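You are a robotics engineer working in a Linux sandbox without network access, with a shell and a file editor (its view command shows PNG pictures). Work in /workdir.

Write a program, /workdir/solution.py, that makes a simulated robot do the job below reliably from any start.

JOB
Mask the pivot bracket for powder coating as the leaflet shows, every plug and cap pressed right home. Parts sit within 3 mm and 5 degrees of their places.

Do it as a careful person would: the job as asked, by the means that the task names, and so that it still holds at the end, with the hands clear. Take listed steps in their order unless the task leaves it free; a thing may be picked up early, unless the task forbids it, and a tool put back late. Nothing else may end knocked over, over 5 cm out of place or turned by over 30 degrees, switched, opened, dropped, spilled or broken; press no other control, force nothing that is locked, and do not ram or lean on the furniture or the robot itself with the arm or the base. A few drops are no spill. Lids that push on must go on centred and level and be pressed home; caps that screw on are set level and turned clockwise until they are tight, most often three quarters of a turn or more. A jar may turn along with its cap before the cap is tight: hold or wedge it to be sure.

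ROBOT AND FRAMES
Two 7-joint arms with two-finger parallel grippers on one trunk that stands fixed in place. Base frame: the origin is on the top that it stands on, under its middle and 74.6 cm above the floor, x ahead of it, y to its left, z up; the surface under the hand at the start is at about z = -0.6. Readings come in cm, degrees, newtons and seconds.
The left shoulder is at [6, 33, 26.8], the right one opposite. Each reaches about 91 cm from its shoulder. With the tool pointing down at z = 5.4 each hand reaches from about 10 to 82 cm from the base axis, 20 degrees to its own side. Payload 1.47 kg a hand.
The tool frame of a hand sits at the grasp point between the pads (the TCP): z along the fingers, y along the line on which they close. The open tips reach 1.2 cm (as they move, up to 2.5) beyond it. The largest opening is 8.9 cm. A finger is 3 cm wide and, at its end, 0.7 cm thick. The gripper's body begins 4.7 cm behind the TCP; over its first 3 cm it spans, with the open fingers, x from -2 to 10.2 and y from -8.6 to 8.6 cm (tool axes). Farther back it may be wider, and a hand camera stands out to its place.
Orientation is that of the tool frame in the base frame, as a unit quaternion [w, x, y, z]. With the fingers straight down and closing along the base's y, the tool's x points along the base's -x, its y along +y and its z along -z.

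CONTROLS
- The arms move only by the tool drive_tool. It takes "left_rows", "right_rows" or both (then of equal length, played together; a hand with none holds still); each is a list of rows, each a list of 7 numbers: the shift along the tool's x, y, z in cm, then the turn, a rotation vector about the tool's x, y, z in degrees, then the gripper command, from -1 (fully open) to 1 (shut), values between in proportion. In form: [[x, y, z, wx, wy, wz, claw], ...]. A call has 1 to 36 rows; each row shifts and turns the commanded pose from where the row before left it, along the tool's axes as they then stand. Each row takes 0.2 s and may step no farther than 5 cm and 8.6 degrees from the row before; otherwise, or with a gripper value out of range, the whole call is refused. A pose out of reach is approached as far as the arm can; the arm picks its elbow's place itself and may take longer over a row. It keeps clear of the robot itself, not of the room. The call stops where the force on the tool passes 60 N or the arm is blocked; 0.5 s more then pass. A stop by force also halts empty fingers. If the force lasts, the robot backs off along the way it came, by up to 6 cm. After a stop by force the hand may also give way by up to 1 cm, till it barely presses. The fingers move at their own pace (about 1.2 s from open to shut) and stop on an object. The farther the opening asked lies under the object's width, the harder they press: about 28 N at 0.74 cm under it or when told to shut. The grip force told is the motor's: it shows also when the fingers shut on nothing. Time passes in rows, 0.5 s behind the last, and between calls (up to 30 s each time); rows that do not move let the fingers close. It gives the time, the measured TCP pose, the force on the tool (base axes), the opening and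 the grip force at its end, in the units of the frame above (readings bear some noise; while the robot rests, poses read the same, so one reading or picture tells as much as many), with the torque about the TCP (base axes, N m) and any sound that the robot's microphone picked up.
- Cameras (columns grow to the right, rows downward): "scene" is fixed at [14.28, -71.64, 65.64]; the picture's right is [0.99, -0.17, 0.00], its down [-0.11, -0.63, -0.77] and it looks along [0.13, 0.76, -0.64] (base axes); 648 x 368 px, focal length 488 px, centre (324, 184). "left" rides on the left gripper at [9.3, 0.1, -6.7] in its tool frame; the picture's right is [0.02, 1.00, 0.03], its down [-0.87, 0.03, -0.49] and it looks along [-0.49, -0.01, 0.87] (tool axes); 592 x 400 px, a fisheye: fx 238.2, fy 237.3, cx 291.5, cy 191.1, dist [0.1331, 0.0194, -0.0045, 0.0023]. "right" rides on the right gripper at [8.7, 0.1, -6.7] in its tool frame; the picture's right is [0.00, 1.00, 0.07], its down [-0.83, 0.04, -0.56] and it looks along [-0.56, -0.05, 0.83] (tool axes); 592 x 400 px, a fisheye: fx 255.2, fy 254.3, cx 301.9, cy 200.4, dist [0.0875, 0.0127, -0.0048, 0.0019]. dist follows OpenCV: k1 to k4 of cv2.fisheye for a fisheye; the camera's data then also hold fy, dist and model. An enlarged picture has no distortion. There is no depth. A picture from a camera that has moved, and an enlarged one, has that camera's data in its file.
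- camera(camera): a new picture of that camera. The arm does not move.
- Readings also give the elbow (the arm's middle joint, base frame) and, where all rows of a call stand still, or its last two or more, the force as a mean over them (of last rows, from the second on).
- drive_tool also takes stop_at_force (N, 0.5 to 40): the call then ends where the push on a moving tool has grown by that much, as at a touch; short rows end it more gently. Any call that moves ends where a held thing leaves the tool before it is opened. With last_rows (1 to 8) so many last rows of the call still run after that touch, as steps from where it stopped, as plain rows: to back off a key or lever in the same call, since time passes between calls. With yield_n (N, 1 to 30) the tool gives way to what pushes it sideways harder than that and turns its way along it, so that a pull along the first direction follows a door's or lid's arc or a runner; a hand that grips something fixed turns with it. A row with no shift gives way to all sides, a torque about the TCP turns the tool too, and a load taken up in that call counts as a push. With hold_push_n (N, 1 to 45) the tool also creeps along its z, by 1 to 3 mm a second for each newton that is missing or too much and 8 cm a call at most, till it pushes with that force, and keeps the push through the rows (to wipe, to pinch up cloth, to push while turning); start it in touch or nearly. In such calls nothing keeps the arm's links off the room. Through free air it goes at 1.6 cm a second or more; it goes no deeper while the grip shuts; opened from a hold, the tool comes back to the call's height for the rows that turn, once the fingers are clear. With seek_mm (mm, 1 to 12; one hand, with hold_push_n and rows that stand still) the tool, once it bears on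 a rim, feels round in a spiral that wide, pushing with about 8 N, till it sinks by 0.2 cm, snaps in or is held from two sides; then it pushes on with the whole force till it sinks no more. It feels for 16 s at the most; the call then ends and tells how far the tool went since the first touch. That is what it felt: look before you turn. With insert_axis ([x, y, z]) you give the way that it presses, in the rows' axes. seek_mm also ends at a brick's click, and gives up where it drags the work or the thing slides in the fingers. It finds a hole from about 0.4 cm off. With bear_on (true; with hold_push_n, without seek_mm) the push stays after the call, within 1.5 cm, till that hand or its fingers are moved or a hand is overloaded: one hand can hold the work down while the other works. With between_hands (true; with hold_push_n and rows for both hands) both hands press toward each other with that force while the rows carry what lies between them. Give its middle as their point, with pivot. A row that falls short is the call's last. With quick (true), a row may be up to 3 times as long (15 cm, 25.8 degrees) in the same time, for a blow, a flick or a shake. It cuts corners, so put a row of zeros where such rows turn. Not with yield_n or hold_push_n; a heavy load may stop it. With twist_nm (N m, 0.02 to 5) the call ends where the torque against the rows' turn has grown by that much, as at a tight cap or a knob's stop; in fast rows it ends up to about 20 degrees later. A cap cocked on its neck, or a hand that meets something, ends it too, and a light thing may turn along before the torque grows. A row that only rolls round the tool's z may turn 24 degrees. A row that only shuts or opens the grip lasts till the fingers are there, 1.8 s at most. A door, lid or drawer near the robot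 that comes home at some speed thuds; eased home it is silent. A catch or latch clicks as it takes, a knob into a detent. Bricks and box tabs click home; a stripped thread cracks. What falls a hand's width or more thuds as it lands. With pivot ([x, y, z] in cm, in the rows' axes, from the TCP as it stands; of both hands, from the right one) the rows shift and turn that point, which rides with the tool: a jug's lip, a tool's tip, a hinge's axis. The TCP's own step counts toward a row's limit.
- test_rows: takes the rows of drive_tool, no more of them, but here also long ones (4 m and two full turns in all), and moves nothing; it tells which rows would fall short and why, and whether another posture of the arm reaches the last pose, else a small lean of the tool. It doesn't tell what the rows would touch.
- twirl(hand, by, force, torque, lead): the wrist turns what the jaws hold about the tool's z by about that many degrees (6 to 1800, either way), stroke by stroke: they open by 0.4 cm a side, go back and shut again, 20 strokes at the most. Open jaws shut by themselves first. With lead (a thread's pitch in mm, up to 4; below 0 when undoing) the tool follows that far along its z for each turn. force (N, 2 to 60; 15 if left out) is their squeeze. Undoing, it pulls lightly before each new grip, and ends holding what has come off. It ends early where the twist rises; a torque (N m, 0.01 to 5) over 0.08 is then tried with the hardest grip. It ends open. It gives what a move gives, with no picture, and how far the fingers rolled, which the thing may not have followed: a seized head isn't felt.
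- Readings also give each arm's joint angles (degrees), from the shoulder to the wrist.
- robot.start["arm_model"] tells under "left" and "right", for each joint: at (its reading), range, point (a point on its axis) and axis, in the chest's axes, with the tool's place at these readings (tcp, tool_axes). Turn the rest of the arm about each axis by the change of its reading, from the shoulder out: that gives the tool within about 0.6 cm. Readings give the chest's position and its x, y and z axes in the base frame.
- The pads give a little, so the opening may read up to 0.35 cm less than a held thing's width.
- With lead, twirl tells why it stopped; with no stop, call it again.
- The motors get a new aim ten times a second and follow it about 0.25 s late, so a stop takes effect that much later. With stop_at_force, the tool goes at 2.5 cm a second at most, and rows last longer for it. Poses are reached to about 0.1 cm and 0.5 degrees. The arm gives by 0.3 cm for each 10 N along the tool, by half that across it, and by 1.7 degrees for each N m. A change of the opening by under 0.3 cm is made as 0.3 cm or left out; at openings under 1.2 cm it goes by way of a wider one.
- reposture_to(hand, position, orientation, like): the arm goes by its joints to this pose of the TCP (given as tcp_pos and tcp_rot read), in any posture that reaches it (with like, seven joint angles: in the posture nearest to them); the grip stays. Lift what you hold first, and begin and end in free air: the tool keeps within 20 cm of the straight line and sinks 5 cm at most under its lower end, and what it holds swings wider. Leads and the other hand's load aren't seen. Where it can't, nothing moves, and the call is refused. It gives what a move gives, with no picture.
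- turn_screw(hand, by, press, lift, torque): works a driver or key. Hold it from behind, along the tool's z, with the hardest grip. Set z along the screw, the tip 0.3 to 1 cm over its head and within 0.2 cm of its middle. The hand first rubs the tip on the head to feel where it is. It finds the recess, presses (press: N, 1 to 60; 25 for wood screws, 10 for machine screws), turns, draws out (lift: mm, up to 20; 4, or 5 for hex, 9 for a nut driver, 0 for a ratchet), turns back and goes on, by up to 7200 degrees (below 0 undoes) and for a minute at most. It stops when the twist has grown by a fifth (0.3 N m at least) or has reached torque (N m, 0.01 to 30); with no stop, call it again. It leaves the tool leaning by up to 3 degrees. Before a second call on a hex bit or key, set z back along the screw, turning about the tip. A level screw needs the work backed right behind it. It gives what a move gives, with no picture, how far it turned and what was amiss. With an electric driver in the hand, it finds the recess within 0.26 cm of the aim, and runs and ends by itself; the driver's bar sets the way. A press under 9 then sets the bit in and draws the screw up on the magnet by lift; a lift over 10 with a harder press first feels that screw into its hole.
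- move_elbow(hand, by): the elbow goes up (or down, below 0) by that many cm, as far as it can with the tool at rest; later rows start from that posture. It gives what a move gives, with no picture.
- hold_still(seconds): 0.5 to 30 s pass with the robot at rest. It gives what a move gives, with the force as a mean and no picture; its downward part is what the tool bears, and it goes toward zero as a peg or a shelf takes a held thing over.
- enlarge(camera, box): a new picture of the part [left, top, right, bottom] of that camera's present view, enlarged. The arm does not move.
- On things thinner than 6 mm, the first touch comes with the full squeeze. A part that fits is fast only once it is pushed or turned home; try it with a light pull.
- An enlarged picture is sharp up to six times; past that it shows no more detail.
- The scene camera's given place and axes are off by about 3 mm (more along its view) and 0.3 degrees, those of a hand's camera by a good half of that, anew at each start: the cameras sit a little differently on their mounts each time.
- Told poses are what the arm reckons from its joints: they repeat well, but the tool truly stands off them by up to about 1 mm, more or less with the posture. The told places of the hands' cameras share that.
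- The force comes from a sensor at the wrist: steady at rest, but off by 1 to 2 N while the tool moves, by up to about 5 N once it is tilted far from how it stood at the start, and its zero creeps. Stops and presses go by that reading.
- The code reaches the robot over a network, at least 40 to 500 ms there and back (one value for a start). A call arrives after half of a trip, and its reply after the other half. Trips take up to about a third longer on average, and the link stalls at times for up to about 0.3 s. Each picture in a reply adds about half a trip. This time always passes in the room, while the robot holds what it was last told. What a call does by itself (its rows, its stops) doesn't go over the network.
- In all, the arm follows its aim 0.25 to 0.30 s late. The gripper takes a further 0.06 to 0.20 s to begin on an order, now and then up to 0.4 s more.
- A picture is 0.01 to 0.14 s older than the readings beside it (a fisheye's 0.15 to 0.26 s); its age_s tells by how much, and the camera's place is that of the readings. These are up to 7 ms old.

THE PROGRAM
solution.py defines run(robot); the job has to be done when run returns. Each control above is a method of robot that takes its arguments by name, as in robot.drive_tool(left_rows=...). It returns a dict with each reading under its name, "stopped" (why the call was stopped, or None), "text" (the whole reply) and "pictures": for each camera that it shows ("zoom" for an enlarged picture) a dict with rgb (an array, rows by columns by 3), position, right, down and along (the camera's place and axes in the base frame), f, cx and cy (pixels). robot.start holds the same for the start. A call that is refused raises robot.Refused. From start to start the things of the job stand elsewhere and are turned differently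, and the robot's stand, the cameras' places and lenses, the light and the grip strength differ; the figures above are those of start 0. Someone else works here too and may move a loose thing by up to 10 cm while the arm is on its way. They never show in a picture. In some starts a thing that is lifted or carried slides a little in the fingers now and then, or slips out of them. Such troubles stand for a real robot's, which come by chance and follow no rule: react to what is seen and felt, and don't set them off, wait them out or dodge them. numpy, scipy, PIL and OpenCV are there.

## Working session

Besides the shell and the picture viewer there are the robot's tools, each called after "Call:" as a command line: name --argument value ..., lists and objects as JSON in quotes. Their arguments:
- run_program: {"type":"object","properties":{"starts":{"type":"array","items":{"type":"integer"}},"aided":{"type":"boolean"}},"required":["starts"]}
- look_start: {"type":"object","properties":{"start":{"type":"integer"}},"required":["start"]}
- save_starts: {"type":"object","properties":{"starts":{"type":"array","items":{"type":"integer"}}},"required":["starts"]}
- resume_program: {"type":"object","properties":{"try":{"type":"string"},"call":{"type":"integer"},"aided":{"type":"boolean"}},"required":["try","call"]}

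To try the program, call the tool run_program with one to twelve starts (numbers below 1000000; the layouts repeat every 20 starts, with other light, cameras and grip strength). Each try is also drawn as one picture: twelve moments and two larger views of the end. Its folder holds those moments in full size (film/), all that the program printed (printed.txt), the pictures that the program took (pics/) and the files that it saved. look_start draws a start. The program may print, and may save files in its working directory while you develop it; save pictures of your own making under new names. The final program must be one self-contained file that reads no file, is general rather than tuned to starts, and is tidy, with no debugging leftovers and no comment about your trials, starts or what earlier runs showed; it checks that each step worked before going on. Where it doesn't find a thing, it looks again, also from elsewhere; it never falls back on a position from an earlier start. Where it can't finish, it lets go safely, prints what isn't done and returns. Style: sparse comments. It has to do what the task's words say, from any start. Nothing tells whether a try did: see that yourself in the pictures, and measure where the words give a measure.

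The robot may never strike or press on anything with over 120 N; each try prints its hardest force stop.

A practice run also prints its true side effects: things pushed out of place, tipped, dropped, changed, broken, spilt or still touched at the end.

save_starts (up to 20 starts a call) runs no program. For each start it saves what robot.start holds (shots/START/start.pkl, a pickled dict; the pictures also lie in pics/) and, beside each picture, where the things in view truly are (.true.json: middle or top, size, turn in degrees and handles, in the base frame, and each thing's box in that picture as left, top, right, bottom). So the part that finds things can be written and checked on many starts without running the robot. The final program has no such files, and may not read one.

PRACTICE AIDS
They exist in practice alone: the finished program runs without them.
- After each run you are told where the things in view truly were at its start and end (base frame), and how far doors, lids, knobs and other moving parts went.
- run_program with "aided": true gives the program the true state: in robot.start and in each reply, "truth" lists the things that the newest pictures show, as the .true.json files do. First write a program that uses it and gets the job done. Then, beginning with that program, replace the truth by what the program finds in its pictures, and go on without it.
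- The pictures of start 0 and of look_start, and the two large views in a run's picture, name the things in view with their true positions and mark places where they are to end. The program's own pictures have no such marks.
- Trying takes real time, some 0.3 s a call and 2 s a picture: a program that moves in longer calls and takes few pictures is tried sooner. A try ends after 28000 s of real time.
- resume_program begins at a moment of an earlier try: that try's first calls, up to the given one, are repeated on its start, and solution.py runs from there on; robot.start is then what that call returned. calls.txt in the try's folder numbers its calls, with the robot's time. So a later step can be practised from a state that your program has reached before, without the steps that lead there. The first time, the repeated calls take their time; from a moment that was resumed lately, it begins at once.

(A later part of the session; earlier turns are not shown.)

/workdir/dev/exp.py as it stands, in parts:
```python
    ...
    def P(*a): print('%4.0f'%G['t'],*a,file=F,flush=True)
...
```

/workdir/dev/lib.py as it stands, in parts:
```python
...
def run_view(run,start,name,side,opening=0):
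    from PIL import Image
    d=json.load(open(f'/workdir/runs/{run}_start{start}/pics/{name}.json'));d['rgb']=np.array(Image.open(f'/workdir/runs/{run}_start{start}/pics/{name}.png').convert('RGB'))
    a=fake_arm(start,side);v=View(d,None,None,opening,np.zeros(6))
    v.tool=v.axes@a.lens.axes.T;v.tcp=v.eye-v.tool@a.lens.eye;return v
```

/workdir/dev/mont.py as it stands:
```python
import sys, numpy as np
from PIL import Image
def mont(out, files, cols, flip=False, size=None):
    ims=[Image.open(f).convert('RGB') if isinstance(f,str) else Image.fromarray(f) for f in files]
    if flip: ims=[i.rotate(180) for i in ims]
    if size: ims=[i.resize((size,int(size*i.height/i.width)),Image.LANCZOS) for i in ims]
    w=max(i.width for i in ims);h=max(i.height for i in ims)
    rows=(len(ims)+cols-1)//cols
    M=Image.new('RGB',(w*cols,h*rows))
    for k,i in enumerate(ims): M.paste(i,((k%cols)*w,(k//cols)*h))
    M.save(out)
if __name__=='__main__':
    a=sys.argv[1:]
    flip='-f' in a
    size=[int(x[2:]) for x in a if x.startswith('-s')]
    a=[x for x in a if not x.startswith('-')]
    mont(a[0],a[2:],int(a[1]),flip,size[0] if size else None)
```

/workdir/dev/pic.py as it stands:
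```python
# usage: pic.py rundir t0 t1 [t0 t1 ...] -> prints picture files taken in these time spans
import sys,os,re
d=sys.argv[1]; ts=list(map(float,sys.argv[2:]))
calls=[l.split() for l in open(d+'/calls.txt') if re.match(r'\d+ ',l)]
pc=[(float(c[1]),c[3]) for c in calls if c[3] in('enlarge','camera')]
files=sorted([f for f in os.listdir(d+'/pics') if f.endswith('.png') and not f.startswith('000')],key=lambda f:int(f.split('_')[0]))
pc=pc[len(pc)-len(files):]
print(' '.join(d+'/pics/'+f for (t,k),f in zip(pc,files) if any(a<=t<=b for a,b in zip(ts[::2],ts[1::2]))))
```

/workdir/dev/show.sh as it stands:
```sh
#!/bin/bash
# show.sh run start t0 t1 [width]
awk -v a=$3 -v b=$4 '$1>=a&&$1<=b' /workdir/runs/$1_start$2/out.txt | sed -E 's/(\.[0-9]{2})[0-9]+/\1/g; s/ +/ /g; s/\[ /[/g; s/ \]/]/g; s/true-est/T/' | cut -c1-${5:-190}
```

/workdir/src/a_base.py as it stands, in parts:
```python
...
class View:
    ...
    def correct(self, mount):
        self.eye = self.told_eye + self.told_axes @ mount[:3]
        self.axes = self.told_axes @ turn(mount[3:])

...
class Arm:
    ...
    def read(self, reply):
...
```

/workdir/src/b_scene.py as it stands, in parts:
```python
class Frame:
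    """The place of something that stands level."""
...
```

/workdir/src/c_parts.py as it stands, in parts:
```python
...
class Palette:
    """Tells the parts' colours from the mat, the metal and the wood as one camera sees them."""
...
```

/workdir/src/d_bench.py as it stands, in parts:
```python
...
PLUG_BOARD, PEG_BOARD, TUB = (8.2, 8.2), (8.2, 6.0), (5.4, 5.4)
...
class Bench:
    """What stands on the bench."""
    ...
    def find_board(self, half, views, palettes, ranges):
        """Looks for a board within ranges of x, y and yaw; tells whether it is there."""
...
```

```bash
cd /workdir && dev/show.sh 032 12 0 165 200; dev/show.sh 032 12 420 640 200 | grep -v push | head -24; grep -h -E "cal|stock" runs/020_start12/out.txt | cut -c1-200; python3 dev/pic.py runs/032_start12 0 125
```

```text
 46 cal <F [38.47 -5.14 1.52] 8.9> [0.23 -0.19 0.15 0.11 0.21 0.01]
 91 cal <F [38.6 -5.08 1.42] 8.8> [-0.28 -0.02 -0.19 0.07 -0.06 -0.12]
 91 stock (<F [37.48 -36.66 -0.98] 286.9>) <F [53.26 -12.93 -0.98] 14.0> <F [58.91 51.84 -0.98] -14.4> [2, 1, 5, 4, 3] 13s
 91 FIT <medium plug [26.49 11.93 0.72] tilt 0 h -82 s0.98>
 113 looked left [2, 1, 5, 4, 3] 2s
 113 plan seat <medium plug [26.53 11.69 0.82] tilt 0 h 75 s0.87> T [-0.03 -0.09 0.58] tilt 0 -> (2.38 <H 1.6 2.5> ([27.69 12. 3.45] 195 60)) 1s
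 130 MISS in pick : the grip missed | [27.57 11.9 3.45] -165.0 60 [7.4 30.5 13.8 125.1 25.7 78.7 -160.1] 2.52 0.1 ['pick']
 138 FIT <medium plug [26.38 17.33 0.82] tilt 0 h 119 s0.81>
 142 looked left [2, 1, 5, 4, 3] 2s
 142 plan seat <medium plug [26.37 17.25 0.82] tilt 0 h 80 s0.87> T [-0.07 -0.15 0.58] tilt 0 -> (2.58 <H 1.6 2.5> ([26.37 18.45 3.45] 270 60)) 1s
 160 MISS in pick : the grip missed | [26.32 18.22 3.49] -89.85 59.87 [-9.6 5.2 1.3 168.2 78.1 61. -172.5] 2.52 0.0 ['pick']
 422 SURVEY 0
 437 stock (<F [37.45 -36.67 -0.98] 106.9>) <F [53.26 -12.93 -0.98] 14.0> None [2, 1, 5, 4, 2] 7s
 437 SURVEY 1
 479 stock (<F [37.59 -36.78 -0.88] 287.1> <F [20.83 16.9 -0.88] 1.6>) <F [53.26 -12.93 -0.88] 14.2> <F [59.09 51.66 -0.88] -13.1> [2, 1, 5, 4, 2] 11s
 479 SURVEY 2
 508 stock (<F [37.45 -36.69 -0.98] 106.9> <F [20.87 16.9 -0.98] 1.5>) <F [53.26 -12.83 -0.98] 14.0> None [2, 1, 5, 4, 2] 8s
 508 SURVEY 3
 551 stock (<F [37.6 -36.78 -0.88] 287.0> <F [20.86 16.91 -0.88] 1.6>) <F [53.36 -12.93 -0.88] 14.2> <F [59. 51.56 -0.88] -12.5> [2, 1, 5, 4, 2] 13s
 551 FIT <large plug [26.18 22.61 1.42] tilt 0 h -41 s0.79>
 570 looked left [2, 1, 5, 4, 2] 3s
 570 plan seat <large plug [26.19 22.59 1.42] tilt 0 h 32 s0.81> T [0.01 0.01 -0.02] tilt 0 -> (0.36 <H 2.0 2.9> ([26.34 22.01 4.] 285 -10)) 1s
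 592 picked [-0.11 -0. 2.57] lean 10 w 1.95 14.9 T [0.01 0.19 -0.05] tilt 0
 597 inspect < yaw -150 tilt -10 dheld [-0.06 0.01 -0.05] dlean -2.2 s0.74 dframe [-0.01 -0.01 -0.06] w 1.95 15.8 T [0.08 0.09 -0.09] tilt 0
 603 slid [0.01 0.17 -0.09] tilt err -1 F [-1.4 -0.6 12.5] 1.99 16.6
 612 inspect < yaw -150 tilt -10 dheld [-0.07 0.04 -0.07] dlean 1.6 s0.75 dframe [-0.01 -0. -0.03] w 1.95 16.0 T [0.01 0.1 -0.06] tilt 0
 624 slid [-0.04 0.11 -0.2] tilt err 2 F [-0.2 -0.4 19.1] 1.95 16.3
  32 MISS in calibrate_hand : the bracket is not seen clearly | [38.14 -5.63 22.85] -151.25 5 [ -70.6  -16.9  112.2  107.3   21.8   69.4 -117.3] 0.0 16.5 ['calibrate_hand']
  82 cal <F [38.49 -5.16  1.51] 8.9> [ 0.23 -0.19  0.19  0.05  0.22  0.1 ]
 135 cal <F [38.59 -5.07  1.44] 8.8> [-0.29 -0.02 -0.22  0.05 -0.03 -0.08]
 135 stock (<F [20.83 16.88 -0.96] 1.4> <F [ 37.46 -36.68  -0.96] 107.0>) <F [ 53.35 -12.93  -0.96] 14.0> None [2, 1, 5, 4, 2] 12s
runs/032_start12/pics/016_left.png runs/032_start12/pics/017_zoom.png runs/032_start12/pics/018_zoom.png runs/032_start12/pics/020_left.png runs/032_start12/pics/021_zoom.png runs/032_start12/pics/022_zoom.png runs/032_start12/pics/025_left.png runs/032_start12/pics/026_zoom.png runs/032_start12/pics/027_zoom.png runs/032_start12/pics/030_zoom.png runs/032_start12/pics/032_zoom.png runs/032_start12/pics/035_zoom.png runs/032_start12/pics/039_zoom.png runs/032_start12/pics/052_right.png runs/032_start12/pics/053_zoom.png runs/032_start12/pics/054_zoom.png runs/032_start12/pics/057_right.png runs/032_start12/pics/058_zoom.png runs/032_start12/pics/059_zoom.png runs/032_start12/pics/061_right.png runs/032_start12/pics/062_zoom.png runs/032_start12/pics/063_zoom.png runs/032_start12/pics/066_zoom.png runs/032_start12/pics/068_zoom.png runs/032_start12/pics/071_zoom.png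 runs/032_start12/pics/073_zoom.png runs/032_start12/pics/085_zoom.png runs/032_start12/pics/089_zoom.png runs/032_start12/pics/099_zoom.png
```

```bash
cd /workdir && P=runs/032_start12/pics; python3 dev/mont.py /tmp/m.png 3 -s480 $P/016_left.png $P/020_left.png $P/025_left.png $P/061_right.png $P/085_zoom.png $P/089_zoom.png; cat dev/lib.py; sed -n '/^def fit_edges/,$p' src/b_scene.py
```

```text
import pickle,time,json,glob,sys
sys.path.insert(0,'/workdir/dev')
for _f in sorted(glob.glob('/workdir/src/*.py')): exec(compile(open(_f).read(),_f,'exec'))
from mont import mont
np.set_printoptions(suppress=True,linewidth=200,precision=2)
def start_views(i):
    s=pickle.load(open(f'/workdir/shots/{i}/start.pkl','rb'))
    class R: start=s
    o=[]
    for h in ('left','right'):
        a=Arm(R,h);o.append(View(s['pictures'][h],a.tcp,a.axes,8.88,a.mount))
    return o
def truth(i):
    T={}
    for c in ['scene','left','right']:
        for t in json.load(open(f'/workdir/shots/{i}/pics/000_{c}.true.json'))['things']: T[(t['name'],tuple(t['centre']))]=t
    return list(T.values())
def dots(im,uv,col=(255,0,255),r=12):
    for q in np.reshape(uv,(-1,2)):
        if np.abs(q).max()<3000: cv2.circle(im,tuple((q*16).round().astype(int)),r,col,-1,cv2.LINE_AA,4)
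    return im
S10=[0,1,2,4,5,7,9,13,16,17]
def load(i,run='007'):
    log,T,M=pickle.load(open(f'/workdir/runs/{run}_start{i}/log.pkl','rb'));V=[]
    for d in log:
        v=View.__new__(View);v.__dict__.update(d);v.correct(M[d['hand']=='right']);V.append(v)
    return V,T
import types
sys.modules['sol']=sys.modules[__name__]
def noplan(f):
    b,p,side=pickle.load(open(f,'rb'));K={k.name:k for k in KINDS}
    for q in b.parts+[p]+[s.local for s in b.seats]+b.seats: q.kind=K[q.kind.name]
    return b,p,side
def fake_arm(i,side):
    s=pickle.load(open(f'/workdir/shots/{i%20}/start.pkl','rb'))
    class R: start=s
    a=Arm(R,side);a.can=lambda poses:True;return a
def run_view(run,start,name,side,opening=0):
    from PIL import Image
    d=json.load(open(f'/workdir/runs/{run}_start{start}/pics/{name}.json'));d['rgb']=np.array(Image.open(f'/workdir/runs/{run}_start{start}/pics/{name}.png').convert('RGB'))
    a=fake_arm(start,side);v=View(d,None,None,opening,np.zeros(6))
    v.tool=v.axes@a.lens.axes.T;v.tcp=v.eye-v.tool@a.lens.eye;return v
def fit_edges(views, edges, place, priors, x, reaches, parts=()):
    """Fits a thing's edges(eye) where no parts hide them. place(x) sets the views up and gives its frame.

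    Gives x and the least share of edges that agree in any view.
    """
    images, covers = [grey(v) for v in views], [np.zeros(v.rgb.shape[:2], np.uint8) for v in views]
    for view, cover in zip(views, covers):
        for part in parts:
            if (part.centre - view.eye) @ view.axes[:, 2] > 4:
                part.paint(view, cover, 0, 1)
        cv2.dilate(cover, np.ones((int(view.focal[0] / 50) | 1,) * 2, np.uint8), cover)

    def misses(x):
        frame = place(x)
        return [((v.project(frame.world(p)) - q) * n).sum(1) for v, (p, q, n, _) in zip(views, found)]

    for reach in reaches:
        frame, found = place(x), []
        for view, image, cover in zip(views, images, covers):
            points, along = edges(frame.local(view.eye))
            seen = view.shows(frame.world(points), 0.15) & (sample(cover, view.project(frame.world(points))) == 0)
            pixels, normals = image_normals(view, frame.world(points[seen]), along[seen] @ frame.axes.T)
            span = max(2, reach * view.pixels_per_cm(frame.origin))
            slopes, offsets = profiles(image, pixels, normals, span)
            offset, strength = strongest(np.abs(slopes), offsets)
            weight = np.clip(strength / sample(image, pixels) / 0.04 - 0.2, 0, 1)
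            found.append((points[seen], pixels + offset[:, None] * normals, normals, weight))
        x = robust_step(lambda x: np.concatenate([m * f[3] for m, f in zip(misses(x), found)]), priors, x, span, 0.4)
    return x, min(np.sum((np.abs(m) < 1) & (f[3] > 0)) / max(len(m), 60) for m, f in zip(misses(x), found))


def calibrate(views, frame, height=None):
    """The bracket's frame and how the camera sits on the hand, from views at several turns."""
    spread = np.r_[[0.17] * 6, ([0.04] * 3 + [0.06] * 3) * len(views)]

    def place(x):
        for view, slack in zip(views, x[10:].reshape(-1, 6)):
            view.correct(x[4:10] + slack)
        return Frame(x[:3], x[3])

    def priors(x):
        return np.append(x[4:] / spread, 0 if height is None else (x[2] - height) / 0.02)

    x = np.r_[frame.origin, frame.yaw, 0 * spread]
    x, agree = fit_edges(views, bracket_edges, place, priors, x, (0.8, 0.6, 0.6, 0.4, 0.25, 0.15, 0.1, 0.1, 0.07))
    return place(x), x[4:10], agree


def search_bracket(views, middle=(36, -2, 2, 0), spread=(16, 26, 0.5, 50)):
    """Looks for the bracket within a spread of x, y, z and yaw."""
    ranges = np.c_[np.subtract(middle, spread), np.add(middle, spread)]
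    return match_outline(views, [np.log(grey(v)) for v in views], bracket_outline(1.3, 4), ranges, [1, 1, 1, 5], 0.4)


def rectangle(half, z, spacing):
    x, y = half
    return outline([(-x, -y, z), (x, -y, z), (x, y, z), (-x, y, z), (-x, -y, z)], spacing)
```

View /tmp/m.png

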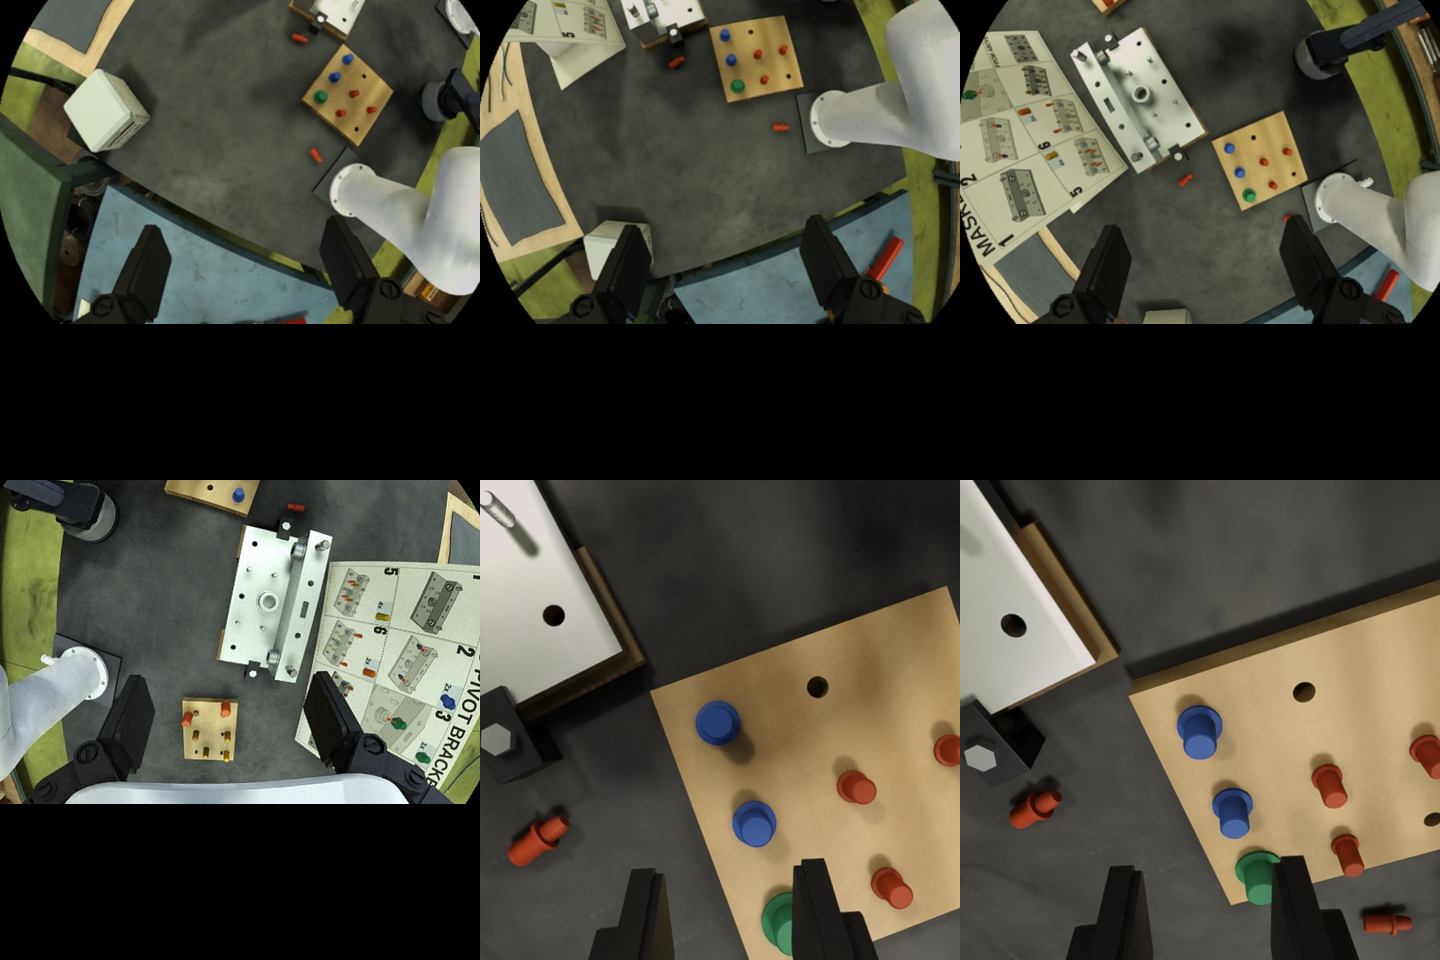

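```bash
cd /workdir && mkdir -p keep && cat > dev/stock.py <<'E'
exec(open('/workdir/dev/lib.py').read())
import re,os
def shots_of(run,start,n=6):
    d=f'/workdir/runs/{run}_start{start}';L=open(d+'/out.txt').read()
    cal=re.findall(r'cal <F \[(.*?)\] (.*?)> \[(.*?)\]',L)[-2:]
    F=[Frame(np.array(c[0].split(),float),float(c[1])) for c in cal];M=[np.array(c[2].split(),float) for c in cal]
    names=sorted([f[:-4] for f in os.listdir(d+'/pics') if f.endswith('png') and not f.startswith('000')],key=lambda f:int(f.split('_')[0]))
    S=[]
    for i,nm in enumerate(names):
        side=nm.split('_')[1]
        if side!='zoom' and int(nm.split('_')[0])<85:
            vs=[run_view(run,start,x,side,8.87) for x in names[i:i+3]]
            for v in vs[1:]: v.tool,v.tcp=vs[0].tool,vs[0].tcp
            for v in vs: v.correct(M[side=='right'])
            S.append((side,vs[0],vs[1:]))
    return S,F
if __name__=='__main__':
    S,F=shots_of(sys.argv[1],int(sys.argv[2]))
    mo=match_outline
    def match_outline(*a):
        f,s=mo(*a);print('  match',f.origin,'%.1f %.2f'%(f.yaw,s));global LAST;LAST=a;return f,s
    for fr in F:
        b=Bench(fr,[]);P={h:Palette([t for s in S if s[0]==h for t in s[2]],b) for h in('left','right')}
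        print([p.gain for p in P.values()])
        print(b.find_board(PLUG_BOARD,[s[1] for s in S],[P[s[0]] for s in S],[(8, 60), (-56, 56), (0, 81)]))
        print(b.find_board(PEG_BOARD,[s[1] for s in S],[P[s[0]] for s in S],[(8, 60), (-56, 56), (0, 171)]))
        print(b.find_board(PLUG_BOARD,[s[1] for s in S],[P[s[0]] for s in S],[(19, 22), (15, 18), (-9, 9)]))
E
python3 dev/stock.py 032 12; python3 dev/stock.py 032 44;python3 dev/stock.py 032 55
```

```text
[array([0.98, 1.  , 1.06], dtype=float32), array([1.03, 1.  , 1.  ], dtype=float32)]
  match [ 35.66 -37.25  -0.88] 17.4 0.62
False
  match [ 37.44 -36.69  -0.88] 106.9 0.98
True
  match [20.5  17.06 -0.88] 1.1 0.89
True
[array([0.98, 1.  , 1.06], dtype=float32), array([1.03, 1.  , 1.  ], dtype=float32)]
  match [ 39.31 -36.03  -0.98] 17.4 0.63
False
  match [ 37.44 -36.59  -0.98] 106.9 0.98
True
  match [20.5  17.16 -0.98] 1.7 0.86
True
[array([1.1 , 1.  , 1.18], dtype=float32), array([1.07, 1.  , 1.18], dtype=float32)]
  match [21.41 11.69 -0.18] 5.1 0.99
True
  match [ 25.91 -42.41  -0.18] 78.2 1.00
True
  match [21.16 14.53 -0.18] 5.1 0.43
False
[array([1.1 , 1.  , 1.18], dtype=float32), array([1.07, 1.  , 1.18], dtype=float32)]
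  match [21.41 11.69 -0.2 ] 5.1 0.99
True
  match [ 26.   -42.41  -0.2 ] 78.2 1.00
True
  match [21.16 14.53 -0.2 ] 5.1 0.43
False
[array([1.07, 1.  , 1.13], dtype=float32), array([1.07, 1.  , 1.13], dtype=float32)]
  match [29.28 12.34 -0.72] 33.8 0.95
True
  match [ 38.56 -39.12  -0.72] 122.6 0.95
True
  match [20.88 15.47 -0.72] -7.3 0.08
False
[array([1.07, 1.  , 1.13], dtype=float32), array([1.07, 1.  , 1.13], dtype=float32)]
  match [29.19 12.44 -0.75] 33.8 0.93
True
  match [ 38.19 -39.41  -0.75] 122.6 0.96
True
  match [20.69 14.81 -0.75] -9.0 0.09
False
```

```bash
cd /workdir && cat > /tmp/a.py <<'E'
import sys
C=[l.split() for l in open(sys.argv[1]+'/calls.txt') if l[0].isdigit()]
t=[float(c[1]) for c in C];k=[c[3][:3] for c in C];d=[0]+[round(b-a,1) for a,b in zip(t,t[1:])]
for i in range(3,len(C)-4):
    if k[i]=='dri' and d[i]<=1.1 and k[i+1]=='dri' and 1.3<=d[i+1]<=1.7 and k[i+2]=='tes' and (k[i+3]=='tes' or k[i+4] in('tes','rep')):
        print(C[i][0],t[i],' '.join(k[j][0]+(str(d[j]) if k[j]=='dri' else '') for j in range(i-10,i+7)))
E
python3 /tmp/a.py runs/024_start55; grep -h "push 50" runs/02[0-5]_*/out.txt | awk '{print $NF}' | sort -n | uniq -c | tr '\n' ' '; grep -h "stopped in" runs/0[23]*/out.txt | sed -E 's/.*hand\): //' | cut -c1-55 | sort | uniq -c
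```

```text
320 323.3 t t t t t t t t d4.6 e d0.9 d1.3 t d5.4 r r d0.8
434 455.5 t t t t t d6.1 d0.8 e d0.8 d1.6 d0.8 d1.3 t d5.0 r d0.8 d1.5
1047 1034.5 d7.8 e d1.1 d1.0 d1.0 d1.0 d1.0 d1.0 d0.8 e d0.9 d1.4 t t t t t
1060 1048.4 t t t t d3.4 d0.8 d3.0 d0.8 d1.3 d1.4 d0.8 d1.4 t d3.9 r d0.8 t
1169 1154.7 t d4.2 e d1.1 d1.0 d1.0 d0.9 d1.0 d1.0 e d0.9 d1.3 t t t d4.2 d3.0
1287 1273.3 e d1.0 d1.0 d1.0 d1.0 d1.0 d1.0 d0.9 d0.8 e d1.0 d1.4 t t d5.0 d3.2 d0.8
1422 1406.4 e d1.7 d0.9 d2.5 d1.0 d1.0 d1.0 d0.9 d1.0 d1.0 d1.0 d1.4 t t d2.9 e t
     17 0N      51 1N      73 2N      40 3N      22 4N       5 5N       6 6N       1 7N       1 the arm was blocked (arm near the robot's body); the co
      4 the arm was blocked; the commanded pose is now the meas
      1 the force on the tool changed by as much as was asked; 
      2 the force on the tool passed its limit at 106 N (the re
     14 the force on the tool passed its limit at 60 N (the rea
     11 the held thing left the tool; the commanded pose is now
```

```bash
cd /workdir && cat > solution.py <<'E'
def run(robot):
    s=robot.start
    print([l for l in s['text'].split('\n') if 'stop' in l], list(s.keys()), list(s['pictures']))
E
awk '$2>228 && $2<640 && $4!="test_rows"{printf "%s%s ", (NR%20==0?"["$1"]":""), substr($4,1,1) ($4=="drive_tool"?sprintf("%.1f",$2-t):"")} {t=$2}' runs/024_start55/calls.txt
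```

```text
d0.8 e d0.9 d1.4 d4.0 d0.8 d1.5 e d1.3 e d3.2 e d0.8 d1.4 d4.0 d0.7 d0.8 d0.8 d4.0 d1.5 [240]e d1.6 e d2.4 d0.8 e d0.9 d1.4 d5.0 d1.5 d2.2 d0.8 e d1.4 [280]e d2.1 d1.4 d3.1 d0.8 d4.0 d1.6 e d1.5 e d4.6 e [320]d0.9 d1.3 d5.4 r r d0.8 d0.8 d0.8 d2.8 d0.8 e d2.0 e d1.9 [340]d1.4 d3.6 d0.8 d1.6 e d1.4 e d3.8 e d0.9 d1.4 d3.9 d0.8 d1.0 c e e d3.0 d1.5 c e e d2.6 d1.5 [380]d1.5 c e e d2.3 c e e d13.2 c e e d3.4 c e e d2.9 d0.8 c e [400]e d3.2 d0.8 d4.4 c e e d3.5 c e e d2.9 c e e d3.0 e d1.6 e d6.1 d0.8 e d0.8 d1.6 d0.8 d1.3 d5.0 r d0.8 [440]d1.5 c e e d3.0 c e e d2.6 d1.6 d1.0 c e e d3.0 d1.6 c e e [460]d11.8 c e e d3.4 c e e d2.8 c e e d3.2 d1.6 d4.4 c e e d3.4 [480]c e e d2.8 d0.8 c e e d2.6 d0.8 d1.6 e d1.4 e d1.6 e d0.8 d2.0 d2.0 d0.8 d1.6 d1.5 e d4.5 d0.8 e d1.1 d1.0 [520]d1.0 d1.0 d1.0 d0.9 d1.0 d1.0 d1.0 d1.2 d0.8 d3.0 e d1.6 d1.0 d1.8 d1.0 d1.1 d1.0 d1.0 d1.0 [540]d1.0 d0.9 d1.0 d1.0 d1.4 d1.0 d2.2 e d1.4 e d1.4 e [560]d0.8 d0.8 d1.8 d2.0 d1.4 d1.7 e d2.5 e d1.1 d0.9 d1.0 d1.0 d1.0 d1.0 d1.0 d1.0 [580]d0.9 d1.5 d0.8 d1.4 e d1.7 d0.9 d1.8 d1.0 d1.0 d0.9 d1.0 d1.0 d1.0 d1.2 d1.0 d1.0 d1.0 d1.0 [600]d1.0 d2.5 d0.9 e d1.4 e d1.2 e d0.9 
```

Call:
resume_program --try "024_start55" --call 980

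```text
start 55: the program ran to its end; ended at 974 s after 0 calls; force stops 3, the hardest at 83 N; side effects: pm yellow1 is still touched; picture: runs/033_start55/film.png
truly, at the start (base frame, cm): medium masking plug middle [33.9, 15.7, 1.6], turned 108.0 degrees; medium masking plug middle [37.0, 11.1, 1.6], turned 82.0 degrees; large masking plug middle [44.0, 25.6, 1.0], turned 27.0 degrees; small masking plug middle [26.3, 17.2, 1.6], turned -105.0 degrees; small masking plug middle [29.4, 12.6, 1.6], turned -29.0 degrees; small masking plug middle [32.5, 8.0, 1.6], turned 167.0 degrees; small masking plug middle [20.8, 29.5, 0.1], turned 147.0 degrees; small masking plug middle [24.8, 9.5, 1.6], turned 174.0 degrees; thin masking cap middle [39.0, -36.5, 2.5], turned 50.0 degrees; thin masking cap middle [44.2, -44.0, 2.5], turned -175.0 degrees; thin masking cap middle [34.5, -42.3, 2.5], turned 171.0 degrees; thin masking cap middle [39.6, -46.4, 2.5], turned 4.0 degrees; wide masking cap middle [39.6, -33.3, 2.8], turned 59.0 degrees; wide masking cap middle [33.5, -34.9, 2.8], turned -77.0 degrees; plug board middle [29.4, 12.6, 0.2], turned -56.0 degrees; peg board middle [38.5, -39.4, 0.7], turned -57.0 degrees
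truly, at the end (base frame, cm): medium masking plug middle [41.0, -20.3, 3.5], turned 144.0 degrees; medium masking plug middle [36.9, -1.6, 5.5], turned 110.0 degrees; large masking plug middle [38.4, -11.1, 4.0], turned -63.0 degrees; small masking plug middle [31.4, -2.6, 2.2], turned -134.0 degrees; small masking plug middle [36.5, -21.9, 2.2], turned -42.0 degrees; small masking plug middle [33.6, -12.4, 2.2], turned 163.0 degrees; small masking plug middle [44.6, -14.1, 8.2], turned -125.0 degrees; small masking plug middle [42.3, -5.4, 8.2], turned 174.0 degrees; thin masking cap middle [39.0, -36.5, 2.5], turned 50.0 degrees; thin masking cap middle [39.7, -15.9, 3.8], turned -72.0 degrees; thin masking cap middle [34.5, -42.3, 2.5], turned 171.0 degrees; thin masking cap middle [39.6, -46.4, 2.5], turned 4.0 degrees; wide masking cap middle [39.6, -33.3, 2.8], turned 59.0 degrees; wide masking cap middle [33.5, -34.9, 2.8], turned -77.0 degrees; leaflet middle [63.9, -11.3, 12.6], turned -84.0 degrees; peg board middle [38.5, -39.4, 0.7], turned -57.0 degrees
['stops so far: 4, the hardest at 83 N'] ['stopped', 'text', 'clock', 'left_tcp_pos', 'left_tcp_rot', 'left_ft_force', 'left_ft_torque', 'left_gripper_width', 'left_grasp_force', 'left_joint angles', 'left_elbow', 'right_tcp_pos', 'right_tcp_rot', 'right_ft_force', 'right_ft_torque', 'right_gripper_width', 'right_grasp_force', 'right_joint angles', 'right_elbow', "right joints allow a turn about the tool's z of", 'chest position', 'chest axes', 'stops so far', 'pictures', 'arm_model'] []
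```

```bash
cd /workdir && cat > solution.py <<'E'
def run(robot):
    s=robot.start
    print([l for l in s['text'].split('\n') if 'stop' in l or 'tcp' in l or 'angles' in l or 'elbow' in l])
E
awk '$1>=200 && $1<290{printf "%s:%s ", $1, substr($4,1,1) ($4=="drive_tool"?sprintf("%.1f",$2-t):"")} {t=$2}' runs/024_start55/calls.txt | sed -E 's/[0-9]+:t //g'
```

```text
204:d3.8 205:d0.8 206:e 207:d0.9 208:d1.4 210:d4.0 211:d0.8 214:d1.5 215:e 218:d1.3 219:e 226:d3.2 227:e 228:d0.8 229:d1.4 231:d4.0 232:d0.7 234:d0.8 235:d0.8 238:d4.0 239:d1.5 240:e 243:d1.6 244:e 264:d2.4 265:d0.8 266:e 267:d0.9 268:d1.4 270:d5.0 271:d1.5 274:d2.2 275:d0.8 276:e 279:d1.4 280:e 281:d2.1 282:d1.4 284:d3.1 285:d0.8 288:d4.0 289:d1.6 
```

Call:
resume_program --try "024_start55" --call 340

```text
start 55: the program ran to its end; ended at 346 s after 0 calls; force stops 0; side effects: none; picture: runs/034_start55/film.png
truly, at the start (base frame, cm): medium masking plug middle [33.9, 15.7, 1.6], turned 108.0 degrees; medium masking plug middle [37.0, 11.1, 1.6], turned 82.0 degrees; large masking plug middle [44.0, 25.6, 1.0], turned 27.0 degrees; small masking plug middle [26.3, 17.2, 1.6], turned -105.0 degrees; small masking plug middle [29.4, 12.6, 1.6], turned -29.0 degrees; small masking plug middle [32.5, 8.0, 1.6], turned 167.0 degrees; small masking plug middle [20.8, 29.5, 0.1], turned 147.0 degrees; small masking plug middle [24.8, 9.5, 1.6], turned 174.0 degrees; thin masking cap middle [39.0, -36.5, 2.5], turned 50.0 degrees; thin masking cap middle [44.2, -44.0, 2.5], turned -175.0 degrees; thin masking cap middle [34.5, -42.3, 2.5], turned 171.0 degrees; thin masking cap middle [39.6, -46.4, 2.5], turned 4.0 degrees; wide masking cap middle [39.6, -33.3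, 2.8], turned 59.0 degrees; wide masking cap middle [33.5, -34.9, 2.8], turned -77.0 degrees; plug board middle [29.4, 12.6, 0.2], turned -56.0 degrees; peg board middle [38.5, -39.4, 0.7], turned -57.0 degrees
truly, at the end (base frame, cm): medium masking plug middle [41.0, -20.3, 3.5], turned 144.0 degrees; medium masking plug middle [36.9, -1.6, 5.5], turned 110.0 degrees; large masking plug middle [44.0, 25.6, 1.0], turned 27.0 degrees; small masking plug middle [26.3, 17.2, 1.6], turned -105.0 degrees; small masking plug middle [29.4, 12.6, 1.6], turned -29.0 degrees; small masking plug middle [32.5, 8.0, 1.6], turned 167.0 degrees; small masking plug middle [20.8, 29.5, 0.1], turned 147.0 degrees; small masking plug middle [24.8, 9.5, 1.6], turned 174.0 degrees; thin masking cap middle [39.0, -36.5, 2.5], turned 50.0 degrees; thin masking cap middle [44.2, -44.0, 2.5], turned -175.0 degrees; thin masking cap middle [34.5, -42.3, 2.5], turned 171.0 degrees; thin masking cap middle [39.6, -46.4, 2.5], turned 4.0 degrees; wide masking cap middle [39.6, -33.3, 2.8], turned 59.0 degrees; wide masking cap middle [33.5, -34.9, 2.8], turned -77.0 degrees; plug board middle [29.4, 12.6, 0.2], turned -56.0 degrees; offcuts tub middle [51.7, 48.0, 4.3], turned -71.0 degrees
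['left_tcp_pos: [32.27, 37.49, 32.42]', 'left_tcp_rot: [-0.132, -0.633, 0.755, -0.113]', 'left_joint angles: [-14.6, -34.3, -7.6, 131.9, 13.0, 92.3, -121.2]', 'left_elbow: [-6.02, 30.6, 53.91]', 'right_tcp_pos: [35.63, 8.39, 20.0]', 'right_tcp_rot: [0.036, 0.561, 0.826, -0.021]', 'right_joint angles: [38.3, 11.2, 19.2, 108.1, -8.7, 64.0, -50.4]', 'right_elbow: [13.21, -25.1, 54.6]', 'stops so far: 1']
```

```bash
cd /workdir && awk '$1>=528 && $1<980{printf "%s ", ($2-t>1.15&&$2-t<1.7&&p>0.85&&p<1.15?"<"$1">":"") substr($4,1,1) ($4=="drive_tool"?sprintf("%.1f",$2-t):"")} {p=$2-t;t=$2}' runs/024_start55/calls.txt | sed -E 's/t //g; s/d1\.0/./g; s/d0\.9/,/g'; echo; grep -E "push 50|stopped" runs/025_start55/out.txt runs/032_start55/out.txt -h | sed -E 's/ +/ /g; s/0\.([0-9]{2})/.\1/g' | cut -c1-150
```

```text
d0.8 d3.0 e d1.6 . d1.8 . d1.1 . . . . , . . <544>d1.4 . d2.2 e d1.4 e d1.4 e d0.8 d0.8 d1.8 d2.0 d1.4 d1.7 e d2.5 e d1.1 , . . . . . . , <581>d1.5 d0.8 d1.4 e d1.7 , d1.8 . . , . . . <595>d1.2 . . . . . d2.5 , e d1.4 e d1.2 e , d2.0 d0.8 d0.8 d2.0 d0.8 d1.4 d1.5 e d3.0 e . . . . . . . . d0.8 d0.8 . <641>d1.2 d0.8 d1.4 e d1.4 . d1.9 . . , . . . . . <657>d1.2 , d3.0 d0.7 e d1.5 e d1.6 e d0.8 d2.0 d2.0 d0.8 d0.8 d1.5 d1.6 e d2.4 e d1.1 , . . . . . d0.8 d0.7 . <697>d1.2 d0.8 d1.8 e d1.5 . d0.8 d1.6 . . . , . . <712>d1.2 . d4.1 r r r d0.8 d2.2 e d1.4 e d1.2 e d0.8 d2.0 d0.8 d2.0 d1.4 d1.6 e d2.7 e d1.1 . . , . . d1.1 . d0.8 . <754>d1.2 d0.8 d1.4 e d1.5 . <761>d1.7 . , . . . . . <769>d1.2 . d3.2 e d1.4 e d2.6 e d0.8 d1.8 d0.8 d0.8 d2.0 d1.6 d1.6 e d9.1 d0.8 d3.2 d0.8 d1.4 d1.4 d1.4 e d1.4 e d6.0 , d0.8 d1.4 d2.6 d0.8 d1.7 e d1.4 e d2.8 , , <837>d1.4 d2.6 d0.8 d1.6 e d1.4 e d2.0 e , d2.0 d2.3 d1.5 d1.6 e d2.1 d3.2 d0.8 d1.4 d1.4 d1.8 e d1.4 e d2.8 e d0.8 d1.9 d0.7 , d2.0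 d0.8 d1.6 d1.6 e d4.3 d0.8 e . . . . . . , . . <904>d1.4 d0.8 d2.4 e d1.5 . d1.8 . . , . . . . . . <921>d1.4 . d4.6 r d0.7 d1.8 e d1.4 e d1.2 e d0.8 d1.8 d0.8 d0.8 d2.0 d0.8 d0.8 d1.3 d1.6 e d4.2 e d1.2 d1.6 . . . , . e d1.3 . . , 
 137 ! ['heard: snap'] stopped in row 1 (left hand): the force on the tool passed its limit at 60 N (the readings F [-1.6 0.2 0.1]
 197 ! [] stopped in row 2 (left hand): the arm was blocked; the commanded pose is now the measured F [-1.4 -0.2 0.8]
 218 push 50 .99/4 .98/9 .98/11 .93/14 .91/18 .90/20 .88/24 .83/27 .80/30 .78/34 .36/33 lat [ 0. -.01 -.18] 5N
 283 push 50 1.01/5 1.00/12 .96/16 .93/19 .89/25 .84/29 .79/34 .39/35 lat [-0.1 0.1 -0. ] 4N
 339 push 50 1.01/6 1.01/12 .96/17 .92/22 .86/27 .81/32 .46/29 lat [ .01 .19 -0. ] 1N
 402 push 50 .99/6 .98/10 .96/13 .93/18 .88/22 .84/25 .78/30 .73/34 .37/33 lat [-.07 .14 -0. ] 2N
 448 push 50 1.01/9 .99/15 .91/21 .84/28 .42/25 lat [-.08 .14 -0. ] 2N
 506 push 50 1.01/6 1.00/12 .95/17 .90/22 .85/27 .80/32 .45/29 lat [-.11 0.1 -0. ] 2N
 599 push 50 1.10/4 1.08/9 1.08/12 1.03/16 .97/21 .94/24 .93/27 .89/32 .84/35 .47/35 lat [ .01 .13 -0. ] 1N
 668 push 50 1.13/9 1.13/13 1.15/19 1.11/24 1.03/27 .98/34 .44/29 lat [ .06 -.16 -.01] 3N
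 738 ! ['heard: snap'] stopped in row 2 (right hand): the force on the tool passed its limit at 60 N (the reading F [-0.8 0.1 1.6]
 738 push 50 1.21/8 1.21/13 1.16/19 1.10/26 1.02/30 .48/1 lat [ .18 -.03 -0. ] 1N
 801 push 50 1.17/6 1.17/14 1.12/18 1.04/24 .99/27 .45/23 lat [ .04 -.26 -.01] 2N
 854 push 50 1.29/6 1.24/13 1.17/20 1.11/25 1.07/30 .48/24 lat [ 0.2 -.18 -.01] 3N
 909 push 50 1.49/4 1.48/12 1.47/15 1.44/20 1.39/23 .54/15 lat [ .07 -.33 -.01] 0N
 970 push 50 1.55/5 1.56/12 1.52/15 1.50/23 1.47/27 1.43/32 1.39/36 .54/28 lat [ .17 -.27 -.01] 1N
 252 ! [] stopped in row 2 (left hand): the arm was blocked; the commanded pose is now the measured F [-1.6 0.1 0.1]
 274 push 50 1.05/5 1.03/8 1.02/12 1.00/15 .94/19 .92/22 .90/25 .90/29 .86/31 .84/34 .80/37 .44/37 lat [ 0. -.04 -0.2 ] 6N
 356 push 50 .98/8 .97/10 .98/14 .95/19 .88/24 .84/28 .82/34 .40/32 lat [ .01 .15 -0. ] 3N
 432 push 50 .97/8 .96/12 .95/17 .88/24 .82/28 .39/26 lat [-.08 .07 -0. ] 1N
 490 ! ['heard: snap'] stopped in row 2 (left hand): the force on the tool passed its limit at 60 N (the readings F [-0.8 -0.2 0.9]
 490 push 50 .92/5 .93/9 .88/13 .84/17 .82/21 .76/26 .72/30 .68/34 .35/1 lat [-.03 .13 -0. ] 0N
 573 push 50 1.11/9 1.09/15 1.00/21 .95/27 .52/24 lat [-.13 0.1 -0. ] 3N
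 651 ! ['heard: snap'] stopped in row 2 (left hand): the force on the tool passed its limit at 60 N (the readings F [-1. 0.1 2. ]
 651 push 50 .98/7 .98/12 .97/17 .93/21 .86/26 .81/31 .45/2 lat [ .04 .09 -0. ] 0N
 775 push 50 1.44/4 1.42/8 1.29/11 1.25/16 .98/17 .94/21 .92/25 .87/29 .83/35 .46/32 lat [-.15 .07 -0. ] 3N
```

Call:
resume_program --try "024_start55" --call 547

```text
start 55: the program ran to its end; ended at 581 s after 0 calls; force stops 0; side effects: the hand isn't clear of pm green0; picture: runs/035_start55/film.png
truly, at the start (base frame, cm): medium masking plug middle [33.9, 15.7, 1.6], turned 108.0 degrees; medium masking plug middle [37.0, 11.1, 1.6], turned 82.0 degrees; large masking plug middle [44.0, 25.6, 1.0], turned 27.0 degrees; small masking plug middle [26.3, 17.2, 1.6], turned -105.0 degrees; small masking plug middle [29.4, 12.6, 1.6], turned -29.0 degrees; small masking plug middle [32.5, 8.0, 1.6], turned 167.0 degrees; small masking plug middle [20.8, 29.5, 0.1], turned 147.0 degrees; small masking plug middle [24.8, 9.5, 1.6], turned 174.0 degrees; thin masking cap middle [39.0, -36.5, 2.5], turned 50.0 degrees; thin masking cap middle [44.2, -44.0, 2.5], turned -175.0 degrees; thin masking cap middle [34.5, -42.3, 2.5], turned 171.0 degrees; thin masking cap middle [39.6, -46.4, 2.5], turned 4.0 degrees; wide masking cap middle [39.6, -33.3, 2.8], turned 59.0 degrees; wide masking cap middle [33.5, -34.9, 2.8], turned -77.0 degrees; plug board middle [29.4, 12.6, 0.2], turned -56.0 degrees; peg board middle [38.5, -39.4, 0.7], turned -57.0 degrees
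truly, at the end (base frame, cm): medium masking plug middle [41.0, -20.3, 3.5], turned 144.0 degrees; medium masking plug middle [36.9, -1.6, 5.5], turned 110.0 degrees; large masking plug middle [38.4, -11.1, 4.0], turned -63.0 degrees; small masking plug middle [26.3, 17.2, 1.6], turned -105.0 degrees; small masking plug middle [29.4, 12.6, 1.6], turned -29.0 degrees; small masking plug middle [32.5, 8.0, 1.6], turned 167.0 degrees; small masking plug middle [20.8, 29.5, 0.1], turned 147.0 degrees; small masking plug middle [24.8, 9.5, 1.6], turned 174.0 degrees; thin masking cap middle [39.0, -36.5, 2.5], turned 50.0 degrees; thin masking cap middle [44.2, -44.0, 2.5], turned -175.0 degrees; thin masking cap middle [34.5, -42.3, 2.5], turned 171.0 degrees; thin masking cap middle [39.6, -46.4, 2.5], turned 4.0 degrees; wide masking cap middle [39.6, -33.3, 2.8], turned 59.0 degrees; wide masking cap middle [33.5, -34.9, 2.8], turned -77.0 degrees; leaflet middle [63.9, -11.3, 12.6], turned -84.0 degrees; plug board middle [29.4, 12.6, 0.2], turned -56.0 degrees
[]
```

```bash
cd /workdir; cat solution.py; awk '$1>=768 && $1<925{printf "%s:%s ", $1, substr($4,1,1) ($4=="drive_tool"?sprintf("%.1f",$2-t):"")} {t=$2}' runs/024_start55/calls.txt | sed -E 's/[0-9]+:t //g; s/[0-9]+:d(1\.0|0\.9) /./g'
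```

```text
def run(robot):
    s=robot.start
    print([l for l in s['text'].split('\n') if 'stop' in l or 'tcp' in l or 'angles' in l or 'elbow' in l])
.769:d1.2 .773:d3.2 774:e 777:d1.4 778:e 782:d2.6 783:e 784:d0.8 785:d1.8 786:d0.8 787:d0.8 788:d2.0 789:d1.6 790:d1.6 791:e 797:d9.1 798:d0.8 799:d3.2 800:d0.8 801:d1.4 802:d1.4 805:d1.4 806:e 809:d1.4 810:e 815:d6.0 .817:d0.8 818:d1.4 820:d2.6 821:d0.8 824:d1.7 825:e 828:d1.4 829:e 834:d2.8 ..837:d1.4 839:d2.6 840:d0.8 843:d1.6 844:e 847:d1.4 848:e 852:d2.0 853:e .855:d2.0 856:d2.3 857:d1.5 858:d1.6 859:e 862:d2.1 863:d3.2 864:d0.8 865:d1.4 866:d1.4 869:d1.8 870:e 873:d1.4 874:e 879:d2.8 880:e 881:d0.8 882:d1.9 883:d0.7 .885:d2.0 886:d0.8 887:d1.6 888:d1.6 889:e 892:d4.3 893:d0.8 894:e .........904:d1.4 905:d0.8 907:d2.4 908:e 909:d1.5 .911:d1.8 .........921:d1.4 .924:d4.6 
```

Call:
resume_program --try "024_start55" --call 815

```text
start 55: the program ran to its end; ended at 829 s after 0 calls; force stops 1, the hardest at 60 N; side effects: masking bench tub is still touched; picture: runs/036_start55/film.png
truly, at the start (base frame, cm): medium masking plug middle [33.9, 15.7, 1.6], turned 108.0 degrees; medium masking plug middle [37.0, 11.1, 1.6], turned 82.0 degrees; large masking plug middle [44.0, 25.6, 1.0], turned 27.0 degrees; small masking plug middle [26.3, 17.2, 1.6], turned -105.0 degrees; small masking plug middle [29.4, 12.6, 1.6], turned -29.0 degrees; small masking plug middle [32.5, 8.0, 1.6], turned 167.0 degrees; small masking plug middle [20.8, 29.5, 0.1], turned 147.0 degrees; small masking plug middle [24.8, 9.5, 1.6], turned 174.0 degrees; thin masking cap middle [39.0, -36.5, 2.5], turned 50.0 degrees; thin masking cap middle [44.2, -44.0, 2.5], turned -175.0 degrees; thin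 masking cap middle [34.5, -42.3, 2.5], turned 171.0 degrees; thin masking cap middle [39.6, -46.4, 2.5], turned 4.0 degrees; wide masking cap middle [39.6, -33.3, 2.8], turned 59.0 degrees; wide masking cap middle [33.5, -34.9, 2.8], turned -77.0 degrees; plug board middle [29.4, 12.6, 0.2], turned -56.0 degrees; peg board middle [38.5, -39.4, 0.7], turned -57.0 degrees
truly, at the end (base frame, cm): medium masking plug middle [41.0, -20.3, 3.5], turned 144.0 degrees; medium masking plug middle [36.9, -1.6, 5.5], turned 110.0 degrees; large masking plug middle [38.4, -11.1, 4.0], turned -63.0 degrees; small masking plug middle [31.4, -2.6, 2.2], turned -134.0 degrees; small masking plug middle [36.5, -21.9, 2.2], turned -42.0 degrees; small masking plug middle [33.6, -12.4, 2.2], turned 163.0 degrees; small masking plug middle [46.0, 32.1, 0.1], turned -3.0 degrees; small masking plug middle [42.3, -5.4, 8.2], turned 174.0 degrees; thin masking cap middle [39.0, -36.5, 2.5], turned 50.0 degrees; thin masking cap middle [44.2, -44.0, 2.5], turned -175.0 degrees; thin masking cap middle [34.5, -42.3, 2.5], turned 171.0 degrees; thin masking cap middle [39.6, -46.4, 2.5], turned 4.0 degrees; wide masking cap middle [39.6, -33.3, 2.8], turned 59.0 degrees; wide masking cap middle [33.5, -34.9, 2.8], turned -77.0 degrees; offcuts tub middle [52.8, 48.4, 4.2], turned -72.0 degrees; plug board middle [29.4, 12.6, 0.2], turned -56.0 degrees
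['left_tcp_pos: [48.02, 34.53, 8.68]', 'left_tcp_rot: [-0.389, -0.437, 0.78, -0.223]', 'left_joint angles: [13.5, 42.3, -41.0, 99.8, 48.1, 103.0, -167.4]', 'left_elbow: [28.78, 31.1, 45.81]', 'right_tcp_pos: [32.34, -37.42, 32.35]', 'right_tcp_rot: [-0.135, 0.633, 0.754, 0.111]', 'right_joint angles: [-16.5, -33.7, -6.0, 131.6, 13.6, 92.7, -121.8]', 'right_elbow: [-5.59, -30.1, 54.1]', 'stops so far: 2, the hardest at 60 N']
```

Call:
resume_program --try "024_start55" --call 835

```text
start 55: the program ran to its end; ended at 844 s after 0 calls; force stops 2, the hardest at 85 N; side effects: masking bench tub is still touched; picture: runs/037_start55/film.png
truly, at the start (base frame, cm): medium masking plug middle [33.9, 15.7, 1.6], turned 108.0 degrees; medium masking plug middle [37.0, 11.1, 1.6], turned 82.0 degrees; large masking plug middle [44.0, 25.6, 1.0], turned 27.0 degrees; small masking plug middle [26.3, 17.2, 1.6], turned -105.0 degrees; small masking plug middle [29.4, 12.6, 1.6], turned -29.0 degrees; small masking plug middle [32.5, 8.0, 1.6], turned 167.0 degrees; small masking plug middle [20.8, 29.5, 0.1], turned 147.0 degrees; small masking plug middle [24.8, 9.5, 1.6], turned 174.0 degrees; thin masking cap middle [39.0, -36.5, 2.5], turned 50.0 degrees; thin masking cap middle [44.2, -44.0, 2.5], turned -175.0 degrees; thin masking cap middle [34.5, -42.3, 2.5], turned 171.0 degrees; thin masking cap middle [39.6, -46.4, 2.5], turned 4.0 degrees; wide masking cap middle [39.6, -33.3, 2.8], turned 59.0 degrees; wide masking cap middle [33.5, -34.9, 2.8], turned -77.0 degrees; plug board middle [29.4, 12.6, 0.2], turned -56.0 degrees; peg board middle [38.5, -39.4, 0.7], turned -57.0 degrees
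truly, at the end (base frame, cm): medium masking plug middle [41.0, -20.3, 3.5], turned 144.0 degrees; medium masking plug middle [36.9, -1.6, 5.5], turned 110.0 degrees; large masking plug middle [38.4, -11.1, 4.0], turned -63.0 degrees; small masking plug middle [31.4, -2.6, 2.2], turned -134.0 degrees; small masking plug middle [36.5, -21.9, 2.2], turned -42.0 degrees; small masking plug middle [33.6, -12.4, 2.2], turned 163.0 degrees; small masking plug middle [46.0, 32.1, 0.1], turned -3.0 degrees; small masking plug middle [42.3, -5.4, 8.2], turned 174.0 degrees; thin masking cap middle [39.0, -36.5, 2.5], turned 50.0 degrees; thin masking cap middle [44.2, -44.0, 2.5], turned -175.0 degrees; thin masking cap middle [34.5, -42.3, 2.5], turned 171.0 degrees; thin masking cap middle [39.6, -46.4, 2.5], turned 4.0 degrees; wide masking cap middle [39.6, -33.3, 2.8], turned 59.0 degrees; wide masking cap middle [33.5, -34.9, 2.8], turned -77.0 degrees; offcuts tub middle [53.1, 48.8, 4.2], turned -73.0 degrees; plug board middle [29.4, 12.6, 0.2], turned -56.0 degrees
['left_tcp_pos: [48.11, 34.4, 8.45]', 'left_tcp_rot: [-0.379, -0.439, 0.785, -0.216]', 'left_joint angles: [6.9, 37.7, -31.2, 101.5, 43.1, 97.0, -163.7]', 'left_elbow: [27.68, 33.1, 47.21]', 'right_tcp_pos: [32.37, -37.39, 32.35]', 'right_tcp_rot: [-0.135, 0.633, 0.754, 0.11]', 'right_joint angles: [-16.5, -33.7, -6.1, 131.6, 13.6, 92.7, -121.8]', 'right_elbow: [-5.59, -30.1, 54.1]', 'stops so far: 4, the hardest at 85 N', 'stopped in row 1 (left hand): the force on the tool passed its limit at 85 N (the readings are from after the stop); the commanded pose is now the measured one']
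```

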